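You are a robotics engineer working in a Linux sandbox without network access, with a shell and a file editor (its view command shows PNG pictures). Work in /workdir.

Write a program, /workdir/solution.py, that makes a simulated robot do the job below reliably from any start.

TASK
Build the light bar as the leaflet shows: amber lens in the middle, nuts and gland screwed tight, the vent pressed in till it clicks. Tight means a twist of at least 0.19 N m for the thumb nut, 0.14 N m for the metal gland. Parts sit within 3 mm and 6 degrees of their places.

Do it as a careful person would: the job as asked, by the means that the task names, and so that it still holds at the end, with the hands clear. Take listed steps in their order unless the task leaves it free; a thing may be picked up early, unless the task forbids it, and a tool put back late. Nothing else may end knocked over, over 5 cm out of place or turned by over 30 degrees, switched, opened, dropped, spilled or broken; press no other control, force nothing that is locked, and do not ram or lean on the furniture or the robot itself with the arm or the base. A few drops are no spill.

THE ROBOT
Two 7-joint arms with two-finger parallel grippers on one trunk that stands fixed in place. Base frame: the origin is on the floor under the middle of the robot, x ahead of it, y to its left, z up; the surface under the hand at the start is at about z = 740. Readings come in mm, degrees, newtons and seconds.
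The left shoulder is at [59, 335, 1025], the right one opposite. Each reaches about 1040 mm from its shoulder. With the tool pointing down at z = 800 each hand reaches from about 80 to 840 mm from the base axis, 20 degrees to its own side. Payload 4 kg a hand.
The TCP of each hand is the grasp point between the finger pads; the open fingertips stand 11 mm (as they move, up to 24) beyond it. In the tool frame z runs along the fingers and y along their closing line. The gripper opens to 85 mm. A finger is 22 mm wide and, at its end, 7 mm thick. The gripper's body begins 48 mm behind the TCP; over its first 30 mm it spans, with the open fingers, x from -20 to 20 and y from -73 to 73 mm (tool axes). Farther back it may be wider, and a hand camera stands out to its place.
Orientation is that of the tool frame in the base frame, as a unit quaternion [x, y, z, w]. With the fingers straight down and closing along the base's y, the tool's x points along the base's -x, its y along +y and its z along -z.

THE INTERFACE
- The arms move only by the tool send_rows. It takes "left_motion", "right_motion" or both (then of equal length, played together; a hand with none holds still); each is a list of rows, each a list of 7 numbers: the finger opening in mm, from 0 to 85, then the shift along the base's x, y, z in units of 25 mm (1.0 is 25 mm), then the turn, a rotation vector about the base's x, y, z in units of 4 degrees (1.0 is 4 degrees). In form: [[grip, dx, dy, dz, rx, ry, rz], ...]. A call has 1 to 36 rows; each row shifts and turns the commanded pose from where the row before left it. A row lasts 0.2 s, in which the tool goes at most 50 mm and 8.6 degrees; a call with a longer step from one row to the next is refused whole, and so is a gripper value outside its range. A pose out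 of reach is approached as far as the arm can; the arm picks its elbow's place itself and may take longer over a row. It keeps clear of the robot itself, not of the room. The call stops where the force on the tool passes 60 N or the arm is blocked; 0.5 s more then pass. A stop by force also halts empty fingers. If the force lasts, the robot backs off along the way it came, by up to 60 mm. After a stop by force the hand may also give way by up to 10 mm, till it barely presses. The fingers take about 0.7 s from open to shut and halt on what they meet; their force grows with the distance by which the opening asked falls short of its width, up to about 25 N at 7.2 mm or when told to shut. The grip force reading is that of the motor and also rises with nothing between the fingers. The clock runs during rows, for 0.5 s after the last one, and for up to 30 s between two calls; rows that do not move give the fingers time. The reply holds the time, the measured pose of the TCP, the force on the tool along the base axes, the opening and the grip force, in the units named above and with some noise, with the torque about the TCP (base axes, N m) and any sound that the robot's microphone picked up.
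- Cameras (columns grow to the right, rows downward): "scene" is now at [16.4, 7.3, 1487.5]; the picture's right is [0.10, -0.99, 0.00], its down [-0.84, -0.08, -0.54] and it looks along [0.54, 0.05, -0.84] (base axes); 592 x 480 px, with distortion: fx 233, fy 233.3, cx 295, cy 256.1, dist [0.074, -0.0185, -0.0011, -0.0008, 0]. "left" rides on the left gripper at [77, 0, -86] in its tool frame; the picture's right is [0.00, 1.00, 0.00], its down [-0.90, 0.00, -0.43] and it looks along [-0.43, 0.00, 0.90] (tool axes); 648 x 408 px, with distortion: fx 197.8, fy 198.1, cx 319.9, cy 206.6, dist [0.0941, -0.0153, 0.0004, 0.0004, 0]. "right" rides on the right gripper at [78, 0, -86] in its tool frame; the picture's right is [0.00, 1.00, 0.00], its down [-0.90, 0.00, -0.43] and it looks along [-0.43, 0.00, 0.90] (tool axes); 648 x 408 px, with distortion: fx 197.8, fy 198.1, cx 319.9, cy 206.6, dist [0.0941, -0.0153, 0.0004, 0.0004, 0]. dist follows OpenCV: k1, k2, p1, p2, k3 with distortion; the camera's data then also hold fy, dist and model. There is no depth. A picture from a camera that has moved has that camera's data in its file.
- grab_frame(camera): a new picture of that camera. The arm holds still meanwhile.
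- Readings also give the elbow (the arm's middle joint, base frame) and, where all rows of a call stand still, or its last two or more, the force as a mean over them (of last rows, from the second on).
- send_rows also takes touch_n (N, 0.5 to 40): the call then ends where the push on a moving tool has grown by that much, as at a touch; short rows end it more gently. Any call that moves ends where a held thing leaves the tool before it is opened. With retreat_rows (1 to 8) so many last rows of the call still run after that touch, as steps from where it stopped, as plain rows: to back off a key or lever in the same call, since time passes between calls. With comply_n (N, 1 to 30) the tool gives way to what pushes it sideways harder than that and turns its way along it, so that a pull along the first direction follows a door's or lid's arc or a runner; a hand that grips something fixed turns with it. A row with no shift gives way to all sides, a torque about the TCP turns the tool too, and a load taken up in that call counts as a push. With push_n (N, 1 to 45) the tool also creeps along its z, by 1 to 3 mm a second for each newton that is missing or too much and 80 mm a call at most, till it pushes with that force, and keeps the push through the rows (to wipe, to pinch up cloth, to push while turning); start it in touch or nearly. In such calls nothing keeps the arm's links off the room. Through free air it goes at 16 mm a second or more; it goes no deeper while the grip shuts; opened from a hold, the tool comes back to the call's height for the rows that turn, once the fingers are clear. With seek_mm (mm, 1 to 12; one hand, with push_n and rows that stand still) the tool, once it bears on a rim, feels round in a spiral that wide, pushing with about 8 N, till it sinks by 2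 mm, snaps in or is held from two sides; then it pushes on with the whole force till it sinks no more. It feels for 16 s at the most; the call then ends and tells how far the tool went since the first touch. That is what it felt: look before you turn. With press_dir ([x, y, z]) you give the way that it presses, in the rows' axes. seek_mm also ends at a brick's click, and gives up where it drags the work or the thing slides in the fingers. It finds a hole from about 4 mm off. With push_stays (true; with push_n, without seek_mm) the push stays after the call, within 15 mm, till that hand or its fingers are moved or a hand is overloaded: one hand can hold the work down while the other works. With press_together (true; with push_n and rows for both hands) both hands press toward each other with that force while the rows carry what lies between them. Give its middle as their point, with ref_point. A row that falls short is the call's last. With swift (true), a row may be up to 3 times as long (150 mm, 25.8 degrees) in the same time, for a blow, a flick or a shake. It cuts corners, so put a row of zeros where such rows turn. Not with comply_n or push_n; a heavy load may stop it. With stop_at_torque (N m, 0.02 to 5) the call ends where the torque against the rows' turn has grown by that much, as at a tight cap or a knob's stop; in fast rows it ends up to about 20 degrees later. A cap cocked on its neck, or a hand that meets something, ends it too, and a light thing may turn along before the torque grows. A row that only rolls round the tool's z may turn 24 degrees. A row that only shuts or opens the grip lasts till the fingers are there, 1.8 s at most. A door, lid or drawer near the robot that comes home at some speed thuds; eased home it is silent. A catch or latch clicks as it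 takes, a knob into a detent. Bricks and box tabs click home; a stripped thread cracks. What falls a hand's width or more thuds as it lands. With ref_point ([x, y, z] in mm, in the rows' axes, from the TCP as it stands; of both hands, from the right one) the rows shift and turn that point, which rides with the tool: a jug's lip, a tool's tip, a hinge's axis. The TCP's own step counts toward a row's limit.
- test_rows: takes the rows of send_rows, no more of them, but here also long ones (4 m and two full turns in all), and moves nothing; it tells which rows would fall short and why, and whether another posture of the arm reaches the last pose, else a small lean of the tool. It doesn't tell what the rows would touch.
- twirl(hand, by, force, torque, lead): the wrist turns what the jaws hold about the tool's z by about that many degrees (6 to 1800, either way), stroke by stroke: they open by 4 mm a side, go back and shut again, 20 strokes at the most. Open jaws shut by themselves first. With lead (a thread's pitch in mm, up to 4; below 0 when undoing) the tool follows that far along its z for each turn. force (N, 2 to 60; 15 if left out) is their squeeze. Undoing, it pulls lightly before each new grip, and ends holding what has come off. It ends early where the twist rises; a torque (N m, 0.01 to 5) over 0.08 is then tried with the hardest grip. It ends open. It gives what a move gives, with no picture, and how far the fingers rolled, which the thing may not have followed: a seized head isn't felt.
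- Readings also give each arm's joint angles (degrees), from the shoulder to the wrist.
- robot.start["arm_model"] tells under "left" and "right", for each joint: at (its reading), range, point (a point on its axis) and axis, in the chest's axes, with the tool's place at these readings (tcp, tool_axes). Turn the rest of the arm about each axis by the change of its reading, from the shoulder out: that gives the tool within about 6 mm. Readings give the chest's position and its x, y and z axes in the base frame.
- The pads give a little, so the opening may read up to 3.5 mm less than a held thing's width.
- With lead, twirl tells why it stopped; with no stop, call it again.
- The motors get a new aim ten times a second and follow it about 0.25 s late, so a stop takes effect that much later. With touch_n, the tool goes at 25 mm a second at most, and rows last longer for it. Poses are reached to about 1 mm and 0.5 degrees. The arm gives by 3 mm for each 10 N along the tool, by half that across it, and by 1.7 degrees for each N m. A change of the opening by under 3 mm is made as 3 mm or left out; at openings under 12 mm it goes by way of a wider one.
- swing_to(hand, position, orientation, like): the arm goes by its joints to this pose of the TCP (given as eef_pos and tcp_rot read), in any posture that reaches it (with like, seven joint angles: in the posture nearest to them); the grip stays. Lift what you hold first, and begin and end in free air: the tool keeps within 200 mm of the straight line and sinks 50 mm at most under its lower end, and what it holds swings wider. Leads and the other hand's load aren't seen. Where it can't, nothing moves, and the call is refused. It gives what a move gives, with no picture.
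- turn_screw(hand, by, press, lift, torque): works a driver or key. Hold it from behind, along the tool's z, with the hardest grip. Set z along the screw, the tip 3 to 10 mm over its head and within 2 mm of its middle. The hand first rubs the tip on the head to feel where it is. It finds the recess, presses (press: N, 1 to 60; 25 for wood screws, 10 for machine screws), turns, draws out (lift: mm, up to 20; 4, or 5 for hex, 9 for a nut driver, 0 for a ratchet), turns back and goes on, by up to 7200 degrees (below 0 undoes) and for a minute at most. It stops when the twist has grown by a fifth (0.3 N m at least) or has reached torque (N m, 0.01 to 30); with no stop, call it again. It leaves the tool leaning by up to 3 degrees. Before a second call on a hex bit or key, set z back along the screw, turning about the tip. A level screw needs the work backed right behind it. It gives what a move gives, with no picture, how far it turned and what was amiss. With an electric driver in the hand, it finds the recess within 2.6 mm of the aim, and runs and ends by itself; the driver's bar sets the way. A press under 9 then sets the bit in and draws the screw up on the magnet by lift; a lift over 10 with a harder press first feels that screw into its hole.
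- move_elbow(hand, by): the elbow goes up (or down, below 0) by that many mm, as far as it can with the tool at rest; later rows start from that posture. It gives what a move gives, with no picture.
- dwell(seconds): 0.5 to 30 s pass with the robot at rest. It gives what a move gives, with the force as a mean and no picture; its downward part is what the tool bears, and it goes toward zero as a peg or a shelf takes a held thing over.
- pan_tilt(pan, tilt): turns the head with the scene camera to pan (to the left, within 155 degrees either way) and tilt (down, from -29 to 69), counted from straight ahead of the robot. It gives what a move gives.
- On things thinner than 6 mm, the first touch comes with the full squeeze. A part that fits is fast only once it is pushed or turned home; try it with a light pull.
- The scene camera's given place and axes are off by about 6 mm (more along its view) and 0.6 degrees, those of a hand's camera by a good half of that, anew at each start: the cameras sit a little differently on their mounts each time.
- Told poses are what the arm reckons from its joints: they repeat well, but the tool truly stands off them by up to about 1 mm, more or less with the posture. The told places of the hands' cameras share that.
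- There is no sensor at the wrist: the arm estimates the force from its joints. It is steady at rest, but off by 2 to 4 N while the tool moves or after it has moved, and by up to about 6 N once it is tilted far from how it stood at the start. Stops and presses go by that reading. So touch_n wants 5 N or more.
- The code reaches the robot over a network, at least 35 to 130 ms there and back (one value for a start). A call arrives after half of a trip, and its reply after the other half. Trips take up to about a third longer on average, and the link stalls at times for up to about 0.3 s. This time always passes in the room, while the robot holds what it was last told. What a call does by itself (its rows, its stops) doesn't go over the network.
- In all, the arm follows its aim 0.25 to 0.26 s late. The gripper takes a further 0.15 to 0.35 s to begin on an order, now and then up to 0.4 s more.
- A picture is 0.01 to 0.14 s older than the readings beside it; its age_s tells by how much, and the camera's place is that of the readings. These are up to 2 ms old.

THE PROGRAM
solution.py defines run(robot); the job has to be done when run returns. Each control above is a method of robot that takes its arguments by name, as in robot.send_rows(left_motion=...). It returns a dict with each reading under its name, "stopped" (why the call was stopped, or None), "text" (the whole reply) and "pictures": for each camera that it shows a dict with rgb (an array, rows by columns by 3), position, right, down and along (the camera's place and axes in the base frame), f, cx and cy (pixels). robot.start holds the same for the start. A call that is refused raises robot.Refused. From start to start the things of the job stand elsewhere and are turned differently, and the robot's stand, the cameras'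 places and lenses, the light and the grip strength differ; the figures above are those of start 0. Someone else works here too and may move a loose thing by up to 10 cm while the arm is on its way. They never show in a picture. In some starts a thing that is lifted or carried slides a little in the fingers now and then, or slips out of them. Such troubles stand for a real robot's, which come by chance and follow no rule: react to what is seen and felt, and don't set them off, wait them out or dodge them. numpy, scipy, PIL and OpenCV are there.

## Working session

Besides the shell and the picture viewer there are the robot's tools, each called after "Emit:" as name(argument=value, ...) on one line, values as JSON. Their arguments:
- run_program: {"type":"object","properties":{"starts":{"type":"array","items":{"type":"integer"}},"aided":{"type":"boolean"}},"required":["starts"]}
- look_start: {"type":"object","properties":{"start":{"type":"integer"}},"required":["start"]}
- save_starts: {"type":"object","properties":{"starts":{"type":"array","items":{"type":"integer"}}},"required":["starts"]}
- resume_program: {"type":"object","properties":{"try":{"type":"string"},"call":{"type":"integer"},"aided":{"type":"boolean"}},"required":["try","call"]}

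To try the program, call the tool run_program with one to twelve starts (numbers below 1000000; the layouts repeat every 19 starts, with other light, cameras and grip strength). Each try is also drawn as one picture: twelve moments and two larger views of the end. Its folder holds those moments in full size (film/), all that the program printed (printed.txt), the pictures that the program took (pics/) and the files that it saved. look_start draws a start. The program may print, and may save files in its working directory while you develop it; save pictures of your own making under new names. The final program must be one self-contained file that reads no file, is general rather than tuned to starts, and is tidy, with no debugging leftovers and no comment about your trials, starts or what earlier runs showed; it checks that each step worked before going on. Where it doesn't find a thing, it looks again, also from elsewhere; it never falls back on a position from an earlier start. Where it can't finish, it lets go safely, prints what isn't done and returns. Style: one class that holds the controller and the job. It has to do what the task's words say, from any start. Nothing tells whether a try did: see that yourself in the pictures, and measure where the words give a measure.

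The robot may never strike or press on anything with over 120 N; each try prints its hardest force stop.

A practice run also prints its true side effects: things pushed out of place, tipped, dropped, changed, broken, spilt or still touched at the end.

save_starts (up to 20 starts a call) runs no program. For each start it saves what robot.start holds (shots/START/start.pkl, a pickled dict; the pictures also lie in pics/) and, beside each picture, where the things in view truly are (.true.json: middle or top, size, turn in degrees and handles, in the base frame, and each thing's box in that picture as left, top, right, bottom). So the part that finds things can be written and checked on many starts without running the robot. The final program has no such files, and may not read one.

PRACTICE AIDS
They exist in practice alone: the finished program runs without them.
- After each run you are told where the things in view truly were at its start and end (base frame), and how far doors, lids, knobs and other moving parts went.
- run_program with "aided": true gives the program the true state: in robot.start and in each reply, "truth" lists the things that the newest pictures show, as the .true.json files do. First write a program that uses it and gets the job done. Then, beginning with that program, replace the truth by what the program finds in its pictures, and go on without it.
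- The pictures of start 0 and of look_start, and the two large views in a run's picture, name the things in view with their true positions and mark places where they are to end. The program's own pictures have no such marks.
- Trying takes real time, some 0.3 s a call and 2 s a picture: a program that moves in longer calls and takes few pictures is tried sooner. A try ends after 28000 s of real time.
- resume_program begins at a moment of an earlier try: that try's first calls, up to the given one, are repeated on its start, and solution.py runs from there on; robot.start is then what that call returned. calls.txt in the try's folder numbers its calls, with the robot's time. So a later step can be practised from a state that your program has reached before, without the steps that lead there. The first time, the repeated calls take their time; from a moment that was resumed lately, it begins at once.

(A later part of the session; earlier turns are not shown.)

Emit:
run_program(starts=[112,113,114,115,116,117,118,119,120,121,122,123])

```text
start 112: the program ran to its end; ended at 2051 s after 1076 calls; force stops 0; side effects: none; picture: runs/052_start112/film.png
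truly, at the start (base frame, mm): finned lamp base middle [615.0, -21.0, 759.0], turned -87.0 degrees; potted driver middle [722.0, 206.0, 751.0], turned -80.0 degrees; led module middle [564.0, 425.0, 744.0], turned -121.0 degrees; reflector cup middle [485.0, 351.0, 752.0], turned -97.0 degrees; flood lens middle [589.0, 314.0, 749.0], turned -77.0 degrees; led module middle [474.0, 245.0, 744.0], turned 56.0 degrees; reflector cup middle [596.0, 521.0, 752.0], turned -159.0 degrees; amber lens middle [743.0, 455.0, 749.0], turned -123.0 degrees; led module middle [762.0, 311.0, 744.0], turned -93.0 degrees; reflector cup middle [653.0, 233.0, 752.0], turned 176.0 degrees; flood lens middle [582.0, 243.0, 749.0], turned -109.0 degrees; lamp gasket middle [477.0, 40.0, 754.0], turned -87.0 degrees; lamp hood middle [764.0, -7.0, 761.0], turned 104.0 degrees; thumb nut middle [884.0, -229.0, 749.0], turned 161.0 degrees; thumb nut middle [592.0, -350.0, 749.0], turned -13.0 degrees; thumb nut middle [718.0, -393.0, 749.0], turned 95.0 degrees
truly, at the end (base frame, mm): finned lamp base middle [613.0, -21.0, 759.0], turned -88.0 degrees; potted driver middle [609.0, 83.0, 775.0], turned -88.0 degrees; led module middle [611.0, 36.0, 768.0], turned 92.0 degrees; reflector cup middle [611.0, 35.0, 778.0], turned -155.0 degrees; flood lens middle [611.0, 36.0, 794.0], turned -120.0 degrees; led module middle [615.0, -58.0, 768.0], turned -88.0 degrees; reflector cup middle [615.0, -59.0, 778.0], turned 142.0 degrees; amber lens middle [613.0, -12.0, 794.0], turned 179.0 degrees; led module middle [613.0, -11.0, 768.0], turned 92.0 degrees; reflector cup middle [613.0, -12.0, 778.0], turned 134.0 degrees; flood lens middle [615.0, -59.0, 794.0], turned -167.0 degrees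; lamp gasket middle [612.0, 10.0, 766.0], turned -88.0 degrees; lamp hood middle [612.0, 10.0, 789.0], turned 92.0 degrees; thumb nut middle [635.0, 136.0, 782.0], turned -15.0 degrees; thumb nut middle [579.0, 134.0, 782.0], turned 122.0 degrees; thumb nut middle [589.0, -116.0, 782.0], turned -178.0 degrees
Setback: the left hand was stopped: stopped in row 4 (left hand): the held thing left the tool; the commanded pose is now the measured one
Setback: the left hand was stopped: stopped in row 7 (left hand): the held thing left the tool; the commanded pose is now the measured one
Setback: the left hand fell short
The light bar is built.

start 113: the program ran to its end; ended at 1930 s after 978 calls; force stops 0; side effects: none; picture: runs/052_start113/film.png
truly, at the start (base frame, mm): finned lamp base middle [598.0, -37.0, 759.0], turned -90.0 degrees; potted driver middle [555.0, 462.0, 751.0], turned 86.0 degrees; led module middle [439.0, 332.0, 744.0], turned 138.0 degrees; reflector cup middle [353.0, 240.0, 752.0], turned -117.0 degrees; flood lens middle [592.0, 379.0, 749.0], turned 29.0 degrees; led module middle [494.0, 242.0, 744.0], turned -87.0 degrees; reflector cup middle [604.0, 266.0, 752.0], turned 174.0 degrees; amber lens middle [676.0, 278.0, 749.0], turned 75.0 degrees; led module middle [679.0, 185.0, 744.0], turned 107.0 degrees; reflector cup middle [518.0, 335.0, 752.0], turned -10.0 degrees; flood lens middle [403.0, 165.0, 749.0], turned -78.0 degrees; lamp gasket middle [475.0, -65.0, 754.0], turned -85.0 degrees; lamp hood middle [732.0, -124.0, 761.0], turned -87.0 degrees; thumb nut middle [645.0, -457.0, 749.0], turned -96.0 degrees; thumb nut middle [431.0, -261.0, 749.0], turned 88.0 degrees; thumb nut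 middle [692.0, -450.0, 749.0], turned 104.0 degrees
truly, at the end (base frame, mm): finned lamp base middle [598.0, -37.0, 759.0], turned -91.0 degrees; potted driver middle [599.0, 67.0, 775.0], turned -91.0 degrees; led module middle [598.0, -27.0, 768.0], turned 89.0 degrees; reflector cup middle [597.0, -74.0, 778.0], turned 166.0 degrees; flood lens middle [597.0, -74.0, 794.0], turned -61.0 degrees; led module middle [597.0, -74.0, 768.0], turned -91.0 degrees; reflector cup middle [599.0, -27.0, 778.0], turned 113.0 degrees; amber lens middle [599.0, -27.0, 794.0], turned -1.0 degrees; led module middle [599.0, 20.0, 768.0], turned 89.0 degrees; reflector cup middle [599.0, 20.0, 778.0], turned -78.0 degrees; flood lens middle [599.0, 20.0, 794.0], turned -139.0 degrees; lamp gasket middle [599.0, -6.0, 766.0], turned -91.0 degrees; lamp hood middle [599.0, -6.0, 789.0], turned -91.0 degrees; thumb nut middle [628.0, 119.0, 782.0], turned -91.0 degrees; thumb nut middle [572.0, 120.0, 782.0], turned -156.0 degrees; thumb nut middle [624.0, -131.0, 782.0], turned -114.0 degrees
Setback: the cup is not between the fingers
The light bar is built.

start 114: the program ran to its end; ended at 1852 s after 909 calls; force stops 0; side effects: none; picture: runs/052_start114/film.png
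truly, at the start (base frame, mm): finned lamp base middle [542.0, 15.0, 759.0], turned -92.0 degrees; potted driver middle [710.0, 231.0, 751.0], turned 23.0 degrees; led module middle [573.0, 434.0, 744.0], turned -170.0 degrees; reflector cup middle [638.0, 340.0, 752.0], turned -138.0 degrees; flood lens middle [558.0, 344.0, 749.0], turned -5.0 degrees; led module middle [475.0, 490.0, 744.0], turned 105.0 degrees; reflector cup middle [445.0, 236.0, 752.0], turned 176.0 degrees; amber lens middle [398.0, 379.0, 749.0], turned -50.0 degrees; led module middle [360.0, 303.0, 744.0], turned -23.0 degrees; reflector cup middle [636.0, 168.0, 752.0], turned -6.0 degrees; flood lens middle [642.0, 231.0, 749.0], turned 12.0 degrees; lamp gasket middle [411.0, -29.0, 754.0], turned -84.0 degrees; lamp hood middle [686.0, -16.0, 761.0], turned -90.0 degrees; thumb nut middle [618.0, -224.0, 749.0], turned -94.0 degrees; thumb nut middle [717.0, -227.0, 749.0], turned -122.0 degrees; thumb nut middle [317.0, -128.0, 749.0], turned 158.0 degrees
truly, at the end (base frame, mm): finned lamp base middle [542.0, 15.0, 759.0], turned -91.0 degrees; potted driver middle [544.0, 119.0, 775.0], turned -91.0 degrees; led module middle [542.0, 25.0, 768.0], turned 88.0 degrees; reflector cup middle [542.0, 24.0, 778.0], turned 175.0 degrees; flood lens middle [543.0, 71.0, 794.0], turned -96.0 degrees; led module middle [543.0, 72.0, 768.0], turned -91.0 degrees; reflector cup middle [543.0, 71.0, 778.0], turned 116.0 degrees; amber lens middle [542.0, 24.0, 794.0], turned -141.0 degrees; led module middle [540.0, -22.0, 768.0], turned -91.0 degrees; reflector cup middle [540.0, -23.0, 778.0], turned -68.0 degrees; flood lens middle [541.0, -23.0, 794.0], turned -64.0 degrees;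 lamp gasket middle [542.0, 46.0, 766.0], turned -91.0 degrees; lamp hood middle [543.0, 46.0, 789.0], turned -91.0 degrees; thumb nut middle [567.0, -80.0, 782.0], turned 19.0 degrees; thumb nut middle [517.0, 172.0, 782.0], turned -3.0 degrees; thumb nut middle [573.0, 170.0, 782.0], turned -120.0 degrees
The light bar is built.

start 115: the program ran to its end; ended at 1753 s after 891 calls; force stops 0; side effects: none; picture: runs/052_start115/film.png
truly, at the start (base frame, mm): finned lamp base middle [514.0, -127.0, 759.0], turned -87.0 degrees; potted driver middle [462.0, 346.0, 751.0], turned 51.0 degrees; led module middle [407.0, 222.0, 744.0], turned -4.0 degrees; reflector cup middle [568.0, 207.0, 752.0], turned 96.0 degrees; flood lens middle [677.0, 226.0, 749.0], turned -121.0 degrees; led module middle [445.0, 126.0, 744.0], turned -180.0 degrees; reflector cup middle [637.0, 41.0, 752.0], turned 87.0 degrees; amber lens middle [495.0, 231.0, 749.0], turned 41.0 degrees; led module middle [364.0, 142.0, 744.0], turned -47.0 degrees; reflector cup middle [345.0, 305.0, 752.0], turned -13.0 degrees; flood lens middle [623.0, 136.0, 749.0], turned 79.0 degrees; lamp gasket middle [389.0, -68.0, 754.0], turned -87.0 degrees; lamp hood middle [646.0, -220.0, 761.0], turned -89.0 degrees; thumb nut middle [382.0, -331.0, 749.0], turned -141.0 degrees; thumb nut middle [486.0, -478.0, 749.0], turned 0.0 degrees; thumb nut middle [393.0, -471.0, 749.0], turned 167.0 degrees
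truly, at the end (base frame, mm): finned lamp base middle [511.0, -128.0, 759.0], turned -88.0 degrees; potted driver middle [506.0, -24.0, 775.0], turned -88.0 degrees; led module middle [512.0, -165.0, 768.0], turned -88.0 degrees; flood lens middle [513.0, -166.0, 794.0], turned 167.0 degrees; led module middle [509.0, -71.0, 768.0], turned 92.0 degrees; reflector cup middle [509.0, -71.0, 778.0], turned 29.0 degrees; amber lens middle [510.0, -118.0, 794.0], turned -31.0 degrees; led module middle [510.0, -118.0, 768.0], turned -88.0 degrees; reflector cup middle [513.0, -165.0, 778.0], turned -100.0 degrees; flood lens middle [509.0, -72.0, 794.0], turned 6.0 degrees; lamp gasket middle [510.0, -97.0, 766.0], turned -88.0 degrees; lamp hood middle [509.0, -97.0, 789.0], turned -88.0 degrees; thumb nut middle [486.0, -223.0, 782.0], turned -58.0 degrees; thumb nut middle [477.0, 27.0, 782.0], turned 155.0 degrees; thumb nut middle [542.0, -221.0, 782.0], turned 130.0 degrees; thumb nut middle [533.0, 29.0, 782.0], turned -95.0 degrees
The light bar is built.

start 116: the program ran to its end; ended at 1820 s after 898 calls; force stops 0; side effects: none; picture: runs/052_start116/film.png
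truly, at the start (base frame, mm): finned lamp base middle [573.0, -106.0, 759.0], turned -84.0 degrees; potted driver middle [681.0, 202.0, 751.0], turned 68.0 degrees; led module middle [466.0, 363.0, 744.0], turned 151.0 degrees; reflector cup middle [648.0, 128.0, 752.0], turned 37.0 degrees; flood lens middle [676.0, 340.0, 749.0], turned 177.0 degrees; led module middle [421.0, 210.0, 744.0], turned -113.0 degrees; reflector cup middle [754.0, 157.0, 752.0], turned 43.0 degrees; amber lens middle [492.0, 179.0, 749.0], turned -171.0 degrees; led module middle [469.0, 291.0, 744.0], turned 180.0 degrees; reflector cup middle [378.0, 85.0, 752.0], turned -93.0 degrees; flood lens middle [579.0, 128.0, 749.0], turned 87.0 degrees; lamp gasket middle [425.0, -137.0, 754.0], turned -92.0 degrees; lamp hood middle [695.0, -107.0, 761.0], turned -90.0 degrees; thumb nut middle [507.0, -538.0, 749.0], turned 108.0 degrees; thumb nut middle [393.0, -433.0, 749.0], turned 88.0 degrees; thumb nut middle [444.0, -353.0, 749.0], turned 142.0 degrees
truly, at the end (base frame, mm): finned lamp base middle [573.0, -104.0, 759.0], turned -84.0 degrees; potted driver middle [562.0, 0.0, 775.0], turned -84.0 degrees; led module middle [576.0, -141.0, 768.0], turned 96.0 degrees; reflector cup middle [572.0, -95.0, 778.0], turned -32.0 degrees; flood lens middle [577.0, -141.0, 794.0], turned 93.0 degrees; led module middle [567.0, -48.0, 768.0], turned 96.0 degrees; reflector cup middle [567.0, -48.0, 778.0], turned -11.0 degrees; amber lens middle [572.0, -94.0, 794.0], turned 130.0 degrees; led module middle [572.0, -94.0, 768.0], turned 96.0 degrees; flood lens middle [567.0, -48.0, 794.0], turned 48.0 degrees; lamp gasket middle [570.0, -74.0, 766.0], turned -84.0 degrees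; lamp hood middle [570.0, -73.0, 789.0], turned -84.0 degrees; thumb nut middle [530.0, 48.0, 782.0], turned -80.0 degrees; thumb nut middle [610.0, -195.0, 782.0], turned 56.0 degrees; thumb nut middle [585.0, 54.0, 782.0], turned -117.0 degrees; thumb nut middle [554.0, -200.0, 782.0], turned 24.0 degrees
The light bar is built.

start 117: the program ran to its end; ended at 1218 s after 838 calls; force stops 0; side effects: none; picture: runs/052_start117/film.png
truly, at the start (base frame, mm): finned lamp base middle [631.0, -92.0, 759.0], turned -84.0 degrees; potted driver middle [780.0, 151.0, 751.0], turned 113.0 degrees; led module middle [494.0, 163.0, 744.0], turned 169.0 degrees; reflector cup middle [483.0, 247.0, 752.0], turned -52.0 degrees; flood lens middle [630.0, 280.0, 749.0], turned -140.0 degrees; led module middle [498.0, 343.0, 744.0], turned 79.0 degrees; reflector cup middle [656.0, 383.0, 752.0], turned -68.0 degrees; amber lens middle [811.0, 251.0, 749.0], turned 157.0 degrees; led module middle [485.0, 93.0, 744.0], turned 135.0 degrees; reflector cup middle [631.0, 209.0, 752.0], turned 39.0 degrees; flood lens middle [637.0, 137.0, 749.0], turned -60.0 degrees; lamp gasket middle [492.0, -164.0, 754.0], turned -87.0 degrees; lamp hood middle [775.0, -66.0, 761.0], turned -92.0 degrees; thumb nut middle [445.0, -398.0, 749.0], turned 151.0 degrees; thumb nut middle [749.0, -310.0, 749.0], turned -49.0 degrees; thumb nut middle [495.0, -348.0, 749.0], turned -105.0 degrees
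truly, at the end (base frame, mm): finned lamp base middle [631.0, -92.0, 759.0], turned -84.0 degrees; potted driver middle [620.0, 12.0, 775.0], turned 96.0 degrees; led module middle [636.0, -78.0, 775.0], turned -82.0 degrees; reflector cup middle [483.0, 247.0, 752.0], turned -52.0 degrees; flood lens middle [630.0, 280.0, 749.0], turned -140.0 degrees; led module middle [608.0, -94.0, 768.0], turned -37.0 degrees; reflector cup middle [656.0, 383.0, 752.0], turned -68.0 degrees; amber lens middle [811.0, 251.0, 749.0], turned 157.0 degrees; led module middle [625.0, -35.0, 768.0], turned 96.0 degrees; reflector cup middle [631.0, 209.0, 752.0], turned 39.0 degrees; flood lens middle [637.0, 137.0, 749.0], turned -60.0 degrees; lamp gasket middle [492.0, -164.0, 754.0], turned -87.0 degrees; lamp hood middle [775.0, -66.0, 761.0], turned -92.0 degrees; thumb nut middle [445.0, -398.0, 749.0], turned 151.0 degrees; thumb nut middle [749.0, -310.0, 749.0], turned -49.0 degrees; thumb nut middle [495.0, -348.0, 749.0], turned -105.0 degrees
Setback: the module has moved
Setback: the left hand was stopped: stopped in row 10 (left hand): the held thing left the tool; the commanded pose is now the measured one
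Setback: the module is not between the fingers
Setback: the module does not go into its place
Setback: the module does not go into its place
Setback: the module does not go into its place
Setback: the module does not go into its place
Setback: the right hand was stopped: stopped in row 3 (right hand): the held thing left the tool; the commanded pose is now the measured one
Setback: the module is not between the fingers
Setback: the right hand fell short
Setback: the right hand fell short
Not done: module, module, cup, cup, cup, flood, amber, flood, gasket, hood, nut, nut, nut, nut, gland, vent

start 118: the program ran to its end; ended at 1990 s after 985 calls; force stops 0; side effects: none; picture: runs/052_start118/film.png
truly, at the start (base frame, mm): finned lamp base middle [575.0, -2.0, 759.0], turned -90.0 degrees; potted driver middle [499.0, 218.0, 751.0], turned 42.0 degrees; led module middle [423.0, 364.0, 744.0], turned -90.0 degrees; reflector cup middle [588.0, 373.0, 752.0], turned 95.0 degrees; flood lens middle [525.0, 370.0, 749.0], turned 26.0 degrees; led module middle [460.0, 292.0, 744.0], turned -101.0 degrees; reflector cup middle [705.0, 285.0, 752.0], turned -45.0 degrees; amber lens middle [535.0, 509.0, 749.0], turned -128.0 degrees; led module middle [416.0, 193.0, 744.0], turned 14.0 degrees; reflector cup middle [776.0, 395.0, 752.0], turned 89.0 degrees; flood lens middle [599.0, 227.0, 749.0], turned -92.0 degrees; lamp gasket middle [457.0, 9.0, 754.0], turned -94.0 degrees; lamp hood middle [701.0, 37.0, 761.0], turned 90.0 degrees; thumb nut middle [490.0, -207.0, 749.0], turned 144.0 degrees; thumb nut middle [500.0, -387.0, 749.0], turned 99.0 degrees; thumb nut middle [537.0, -320.0, 749.0], turned -105.0 degrees
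truly, at the end (base frame, mm): finned lamp base middle [575.0, -1.0, 759.0], turned -90.0 degrees; potted driver middle [574.0, 103.0, 775.0], turned -90.0 degrees; led module middle [576.0, -38.0, 768.0], turned 90.0 degrees; flood lens middle [575.0, 56.0, 794.0], turned -63.0 degrees; led module middle [575.0, 9.0, 768.0], turned 90.0 degrees; reflector cup middle [575.0, 56.0, 778.0], turned -119.0 degrees; amber lens middle [575.0, 9.0, 794.0], turned 128.0 degrees; led module middle [575.0, 56.0, 768.0], turned -89.0 degrees; flood lens middle [576.0, -38.0, 794.0], turned -121.0 degrees; lamp gasket middle [575.0, 30.0, 766.0], turned -90.0 degrees; lamp hood middle [575.0, 30.0, 789.0], turned 91.0 degrees; thumb nut middle [604.0, -95.0, 782.0], turned -110.0 degrees; thumb nut middle [546.0, 155.0, 782.0], turned -138.0 degrees; thumb nut middle [602.0, 155.0, 782.0], turned 56.0 degrees; thumb nut middle [548.0, -95.0, 782.0], turned -87.0 degrees; metal gland middle [596.0, -148.0, 774.0], turned -20.0 degrees
Setback: no gland in sight
The light bar is built.

start 119: the program ran to its end; ended at 1868 s after 982 calls; force stops 0; side effects: none; picture: runs/052_start119/film.png
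truly, at the start (base frame, mm): finned lamp base middle [613.0, 21.0, 759.0], turned -92.0 degrees; potted driver middle [698.0, 276.0, 751.0], turned -107.0 degrees; led module middle [559.0, 346.0, 744.0], turned 169.0 degrees; reflector cup middle [805.0, 274.0, 752.0], turned 1.0 degrees; flood lens middle [562.0, 497.0, 749.0], turned -116.0 degrees; led module middle [458.0, 413.0, 744.0], turned -130.0 degrees; reflector cup middle [546.0, 268.0, 752.0], turned 89.0 degrees; amber lens middle [727.0, 444.0, 749.0], turned 13.0 degrees; led module middle [898.0, 194.0, 744.0], turned -158.0 degrees; reflector cup middle [457.0, 180.0, 752.0], turned 104.0 degrees; flood lens middle [633.0, 247.0, 749.0], turned -85.0 degrees; lamp gasket middle [494.0, -4.0, 754.0], turned -94.0 degrees; lamp hood middle [727.0, 26.0, 761.0], turned -93.0 degrees; thumb nut middle [763.0, -172.0, 749.0], turned 158.0 degrees; thumb nut middle [446.0, -227.0, 749.0], turned -25.0 degrees; thumb nut middle [755.0, -253.0, 749.0], turned -62.0 degrees
truly, at the end (base frame, mm): finned lamp base middle [613.0, 23.0, 759.0], turned -93.0 degrees; potted driver middle [618.0, 127.0, 775.0], turned 87.0 degrees; led module middle [614.0, 33.0, 768.0], turned -93.0 degrees; reflector cup middle [617.0, 79.0, 778.0], turned -62.0 degrees; flood lens middle [617.0, 80.0, 794.0], turned 137.0 degrees; led module middle [616.0, 80.0, 768.0], turned 87.0 degrees; reflector cup middle [615.0, 33.0, 778.0], turned 41.0 degrees; amber lens middle [614.0, 32.0, 794.0], turned -64.0 degrees; led module middle [612.0, -14.0, 768.0], turned 87.0 degrees; reflector cup middle [612.0, -14.0, 778.0], turned 26.0 degrees; flood lens middle [612.0, -14.0, 794.0], turned -117.0 degrees; lamp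 gasket middle [615.0, 53.0, 766.0], turned -93.0 degrees; lamp hood middle [615.0, 53.0, 789.0], turned -93.0 degrees; thumb nut middle [649.0, 177.0, 782.0], turned -42.0 degrees; thumb nut middle [637.0, -72.0, 782.0], turned 89.0 degrees; thumb nut middle [581.0, -70.0, 782.0], turned 23.0 degrees
Setback: the module has moved
The light bar is built.

start 120: the program ran to its end; ended at 1903 s after 938 calls; force stops 0; side effects: none; picture: runs/052_start120/film.png
truly, at the start (base frame, mm): finned lamp base middle [637.0, -51.0, 759.0], turned -89.0 degrees; potted driver middle [790.0, 219.0, 751.0], turned -110.0 degrees; led module middle [528.0, 420.0, 744.0], turned 126.0 degrees; reflector cup middle [512.0, 108.0, 752.0], turned -98.0 degrees; flood lens middle [559.0, 207.0, 749.0], turned -96.0 degrees; led module middle [455.0, 342.0, 744.0], turned -129.0 degrees; reflector cup middle [526.0, 320.0, 752.0], turned 40.0 degrees; amber lens middle [694.0, 401.0, 749.0], turned 170.0 degrees; led module middle [683.0, 180.0, 744.0], turned -116.0 degrees; reflector cup middle [716.0, 269.0, 752.0], turned -39.0 degrees; flood lens middle [834.0, 147.0, 749.0], turned -159.0 degrees; lamp gasket middle [504.0, -93.0, 754.0], turned -88.0 degrees; lamp hood middle [799.0, -82.0, 761.0], turned -96.0 degrees; thumb nut middle [536.0, -266.0, 749.0], turned 92.0 degrees; thumb nut middle [500.0, -380.0, 749.0], turned 36.0 degrees; thumb nut middle [419.0, -139.0, 749.0], turned 80.0 degrees
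truly, at the end (base frame, mm): finned lamp base middle [638.0, -51.0, 759.0], turned -90.0 degrees; potted driver middle [638.0, 53.0, 775.0], turned -90.0 degrees; led module middle [638.0, 6.0, 768.0], turned 90.0 degrees; reflector cup middle [638.0, -88.0, 778.0], turned -8.0 degrees; flood lens middle [638.0, -89.0, 794.0], turned -141.0 degrees; led module middle [638.0, -41.0, 768.0], turned 90.0 degrees; reflector cup middle [638.0, -41.0, 778.0], turned -19.0 degrees; amber lens middle [638.0, -40.0, 794.0], turned 81.0 degrees; led module middle [638.0, -88.0, 768.0], turned 90.0 degrees; reflector cup middle [638.0, 6.0, 778.0], turned -106.0 degrees; flood lens middle [638.0, 6.0, 794.0], turned 142.0 degrees; lamp gasket middle [638.0, -20.0, 766.0], turned -90.0 degrees; lamp hood middle [638.0, -20.0, 789.0], turned 90.0 degrees; thumb nut middle [610.0, -145.0, 782.0], turned 171.0 degrees; thumb nut middle [609.0, 105.0, 782.0], turned 164.0 degrees; thumb nut middle [665.0, 105.0, 782.0], turned -13.0 degrees
The light bar is built.

start 121: the program ran to its end; ended at 1840 s after 941 calls; force stops 0; side effects: none; picture: runs/052_start121/film.png
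truly, at the start (base frame, mm): finned lamp base middle [561.0, -27.0, 759.0], turned -93.0 degrees; potted driver middle [404.0, 168.0, 751.0], turned 122.0 degrees; led module middle [467.0, 353.0, 744.0], turned -140.0 degrees; reflector cup middle [429.0, 428.0, 752.0], turned -69.0 degrees; flood lens middle [726.0, 334.0, 749.0], turned -120.0 degrees; led module middle [419.0, 279.0, 744.0], turned 24.0 degrees; reflector cup middle [709.0, 413.0, 752.0], turned 160.0 degrees; amber lens middle [709.0, 239.0, 749.0], turned -66.0 degrees; led module middle [644.0, 311.0, 744.0], turned -20.0 degrees; reflector cup middle [531.0, 261.0, 752.0], turned -35.0 degrees; flood lens middle [488.0, 194.0, 749.0], turned 20.0 degrees; lamp gasket middle [438.0, -47.0, 754.0], turned -90.0 degrees; lamp hood middle [709.0, 43.0, 761.0], turned 94.0 degrees; thumb nut middle [410.0, -344.0, 749.0], turned 94.0 degrees; thumb nut middle [415.0, -418.0, 749.0], turned 177.0 degrees; thumb nut middle [760.0, -413.0, 749.0], turned -128.0 degrees
truly, at the end (base frame, mm): finned lamp base middle [561.0, -27.0, 759.0], turned -93.0 degrees; potted driver middle [567.0, 76.0, 775.0], turned 87.0 degrees; led module middle [564.0, 29.0, 768.0], turned 87.0 degrees; flood lens middle [559.0, -65.0, 794.0], turned 162.0 degrees; led module middle [561.0, -18.0, 768.0], turned -93.0 degrees; amber lens middle [562.0, -18.0, 794.0], turned -129.0 degrees; led module middle [559.0, -64.0, 768.0], turned -93.0 degrees; flood lens middle [565.0, 29.0, 794.0], turned -43.0 degrees; lamp gasket middle [563.0, 3.0, 766.0], turned -93.0 degrees; lamp hood middle [563.0, 3.0, 789.0], turned 87.0 degrees; thumb nut middle [597.0, 127.0, 782.0], turned 174.0 degrees; thumb nut middle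 [542.0, 130.0, 782.0], turned -34.0 degrees; thumb nut middle [584.0, -123.0, 782.0], turned -3.0 degrees; thumb nut middle [528.0, -120.0, 782.0], turned -35.0 degrees; metal gland middle [573.0, -175.0, 774.0], turned -89.0 degrees; breather vent middle [531.0, -173.0, 767.0], turned 77.0 degrees
Setback: the right hand was stopped: stopped in row 5 (right hand): the held thing left the tool; the commanded pose is now the measured one
The light bar is built.

start 122: the program ran to its end; ended at 1776 s after 886 calls; force stops 0; side effects: none; picture: runs/052_start122/film.png
truly, at the start (base frame, mm): finned lamp base middle [600.0, -9.0, 759.0], turned -88.0 degrees; potted driver middle [484.0, 525.0, 751.0], turned 160.0 degrees; led module middle [410.0, 419.0, 744.0], turned 164.0 degrees; reflector cup middle [634.0, 397.0, 752.0], turned 60.0 degrees; flood lens middle [612.0, 497.0, 749.0], turned -99.0 degrees; led module middle [615.0, 269.0, 744.0], turned -18.0 degrees; reflector cup middle [603.0, 333.0, 752.0], turned -105.0 degrees; amber lens middle [491.0, 386.0, 749.0], turned -1.0 degrees; led module middle [476.0, 205.0, 744.0], turned -99.0 degrees; reflector cup middle [781.0, 279.0, 752.0], turned 149.0 degrees; flood lens middle [448.0, 276.0, 749.0], turned -105.0 degrees; lamp gasket middle [482.0, -10.0, 754.0], turned -90.0 degrees; lamp hood middle [707.0, 19.0, 761.0], turned -90.0 degrees; thumb nut middle [456.0, -306.0, 749.0], turned 171.0 degrees; thumb nut middle [708.0, -192.0, 749.0], turned -127.0 degrees; thumb nut middle [377.0, -38.0, 749.0], turned 82.0 degrees
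truly, at the end (base frame, mm): finned lamp base middle [598.0, -9.0, 759.0], turned -89.0 degrees; potted driver middle [596.0, 95.0, 775.0], turned 91.0 degrees; led module middle [598.0, 1.0, 768.0], turned 91.0 degrees; reflector cup middle [599.0, -47.0, 778.0], turned -14.0 degrees; flood lens middle [599.0, -47.0, 794.0], turned 158.0 degrees; led module middle [597.0, 47.0, 768.0], turned -89.0 degrees; reflector cup middle [598.0, 1.0, 778.0], turned -164.0 degrees; amber lens middle [598.0, 1.0, 794.0], turned -90.0 degrees; led module middle [599.0, -46.0, 768.0], turned -89.0 degrees; reflector cup middle [597.0, 47.0, 778.0], turned 105.0 degrees; flood lens middle [597.0, 48.0, 794.0], turned -180.0 degrees; lamp gasket middle [597.0, 22.0, 766.0], turned -89.0 degrees; lamp hood middle [597.0, 22.0, 789.0], turned -89.0 degrees; thumb nut middle [628.0, -103.0, 782.0], turned -60.0 degrees; thumb nut middle [572.0, -104.0, 782.0], turned -60.0 degrees; thumb nut middle [623.0, 147.0, 782.0], turned 171.0 degrees
The light bar is built.

start 123: the program ran to its end; ended at 2773 s after 1414 calls; force stops 1, the hardest at 60 N; side effects: none; picture: runs/052_start123/film.png
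truly, at the start (base frame, mm): finned lamp base middle [595.0, 71.0, 759.0], turned -89.0 degrees; potted driver middle [677.0, 499.0, 751.0], turned -60.0 degrees; led module middle [473.0, 313.0, 744.0], turned 179.0 degrees; reflector cup middle [839.0, 318.0, 752.0], turned 91.0 degrees; flood lens middle [507.0, 487.0, 749.0], turned 82.0 degrees; led module middle [668.0, 373.0, 744.0], turned 140.0 degrees; reflector cup middle [400.0, 373.0, 752.0], turned 85.0 degrees; amber lens middle [662.0, 605.0, 749.0], turned -100.0 degrees; led module middle [479.0, 387.0, 744.0], turned -150.0 degrees; reflector cup middle [542.0, 555.0, 752.0], turned 14.0 degrees; flood lens middle [563.0, 330.0, 749.0], turned 62.0 degrees; lamp gasket middle [466.0, 88.0, 754.0], turned -87.0 degrees; lamp hood middle [715.0, 136.0, 761.0], turned -89.0 degrees; thumb nut middle [424.0, -167.0, 749.0], turned 57.0 degrees; thumb nut middle [733.0, -146.0, 749.0], turned -171.0 degrees; thumb nut middle [685.0, -84.0, 749.0], turned 34.0 degrees
truly, at the end (base frame, mm): finned lamp base middle [541.0, 241.0, 759.0], turned -75.0 degrees; potted driver middle [515.0, 342.0, 775.0], turned -76.0 degrees; led module middle [527.0, 296.0, 768.0], turned 104.0 degrees; reflector cup middle [527.0, 296.0, 778.0], turned 29.0 degrees; flood lens middle [527.0, 296.0, 794.0], turned -8.0 degrees; led module middle [550.0, 205.0, 768.0], turned 105.0 degrees; reflector cup middle [539.0, 250.0, 778.0], turned 12.0 degrees; amber lens middle [539.0, 250.0, 794.0], turned 157.0 degrees; led module middle [538.0, 250.0, 768.0], turned 105.0 degrees; reflector cup middle [550.0, 205.0, 778.0], turned -45.0 degrees; flood lens middle [550.0, 206.0, 794.0], turned 19.0 degrees; lamp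 gasket middle [533.0, 271.0, 766.0], turned -76.0 degrees; lamp hood middle [533.0, 270.0, 789.0], turned -76.0 degrees; thumb nut middle [475.0, 385.0, 782.0], turned 64.0 degrees; thumb nut middle [592.0, 157.0, 782.0], turned -46.0 degrees; thumb nut middle [537.0, 143.0, 782.0], turned 126.0 degrees
Setback: the nut is not in its place
Setback: the left hand was stopped: stopped in row 7 (left hand): the force on the tool passed its limit at 60 N (the readings are from after the stop); the commanded pose is now the measured one
Setback: the left hand fell short
Setback: the left hand fell short
Setback: the left hand was stopped: stopped in row 4 (left hand): the held thing left the tool; the commanded pose is now the measured one
Setback: no nut in sight
Setback: the left hand was stopped: stopped in row 3 (left hand): the held thing left the tool; the commanded pose is now the measured one
Setback: no nut in sight
Setback: no nut in sight
Setback: the left hand was stopped: stopped in row 3 (left hand): the held thing left the tool; the commanded pose is now the measured one
Not done: nut, gland, vent
```

```bash
cd /workdir; ls runs/052_start123/pics | grep png | grep -v scene | awk -F_ '$1>760' | sort -n | head -40 | tr '\n' ' '; echo; grep -n twirl runs/052_start123/calls.txt | cut -d: -f2 | tr '\n' ';'
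```

```text
779_left.png 782_left.png 786_left.png 790_left.png 792_left.png 807_left.png 810_left.png 815_left.png 820_left.png 826_left.png 839_left.png 842_left.png 845_left.png 848_left.png 854_left.png 857_left.png 860_left.png 863_left.png 866_left.png 869_left.png 873_right.png 876_right.png 879_right.png 882_right.png 885_right.png 888_right.png 894_left.png 897_left.png 901_right.png 905_left.png 908_left.png 911_left.png 915_right.png 919_left.png 922_left.png 927_right.png 931_left.png 934_left.png 937_left.png 941_right.png 
548 891.1 s twirl;550 901.0 s twirl;552 916.9 s twirl;554 930.8 s twirl;610 1086.7 s twirl;612 1096.6 s twirl;614 1112.3 s twirl;616 1127.0 s twirl;667 1282.4 s twirl;669 1292.5 s twirl;671 1308.1 s twirl;673 1321.5 s twirl;
```

View /workdir/runs/052_start123/film.png

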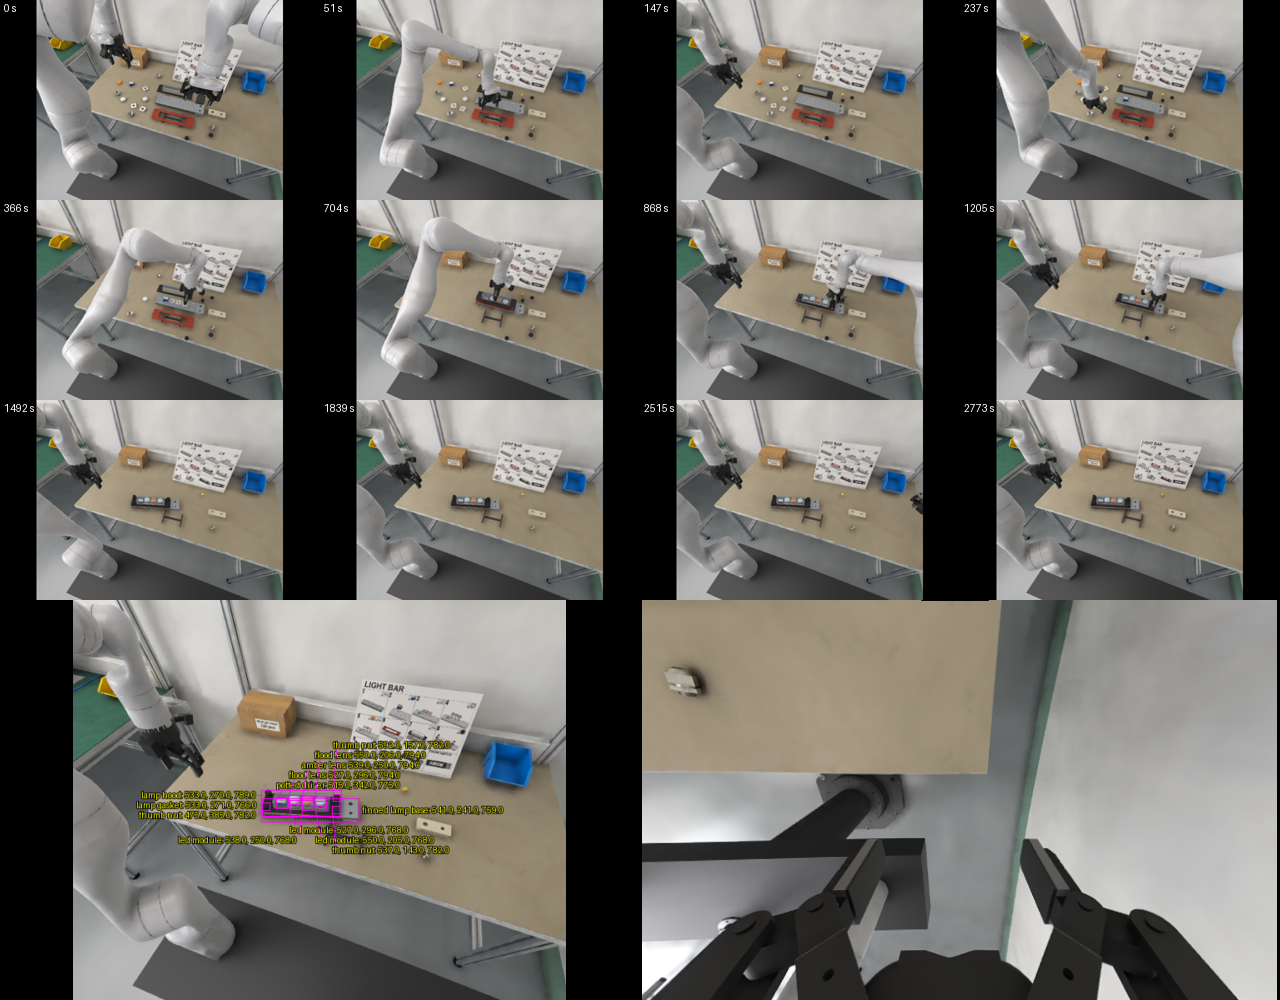

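```bash
cd /workdir && ls && ls runs | tail -20 && cmp solution.py tmp/final_052.py && wc -l solution.py dev/*.py
```

```text
build.sh
dev
dev_033
dev_036
dev_039
dev_042
dev_045
pics
runs
shots
solution.py
start0
tmp
050_start8
050_start9
051_start1
051_start100
051_start12
051_start2
051_start5
051_start9
052_start112
052_start113
052_start114
052_start115
052_start116
052_start117
052_start118
052_start119
052_start120
052_start121
052_start122
052_start123
  1199 solution.py
   199 dev/a_geo.py
   280 dev/b_see.py
   747 dev/c_job.py
   163 dev/core.py
   128 dev/d_data.py
    41 dev/z_dbg.py
    31 dev/z_drop.py
    21 dev/z_gland.py
    38 dev/z_range.py
    17 dev/z_seat.py
  2864 total
```

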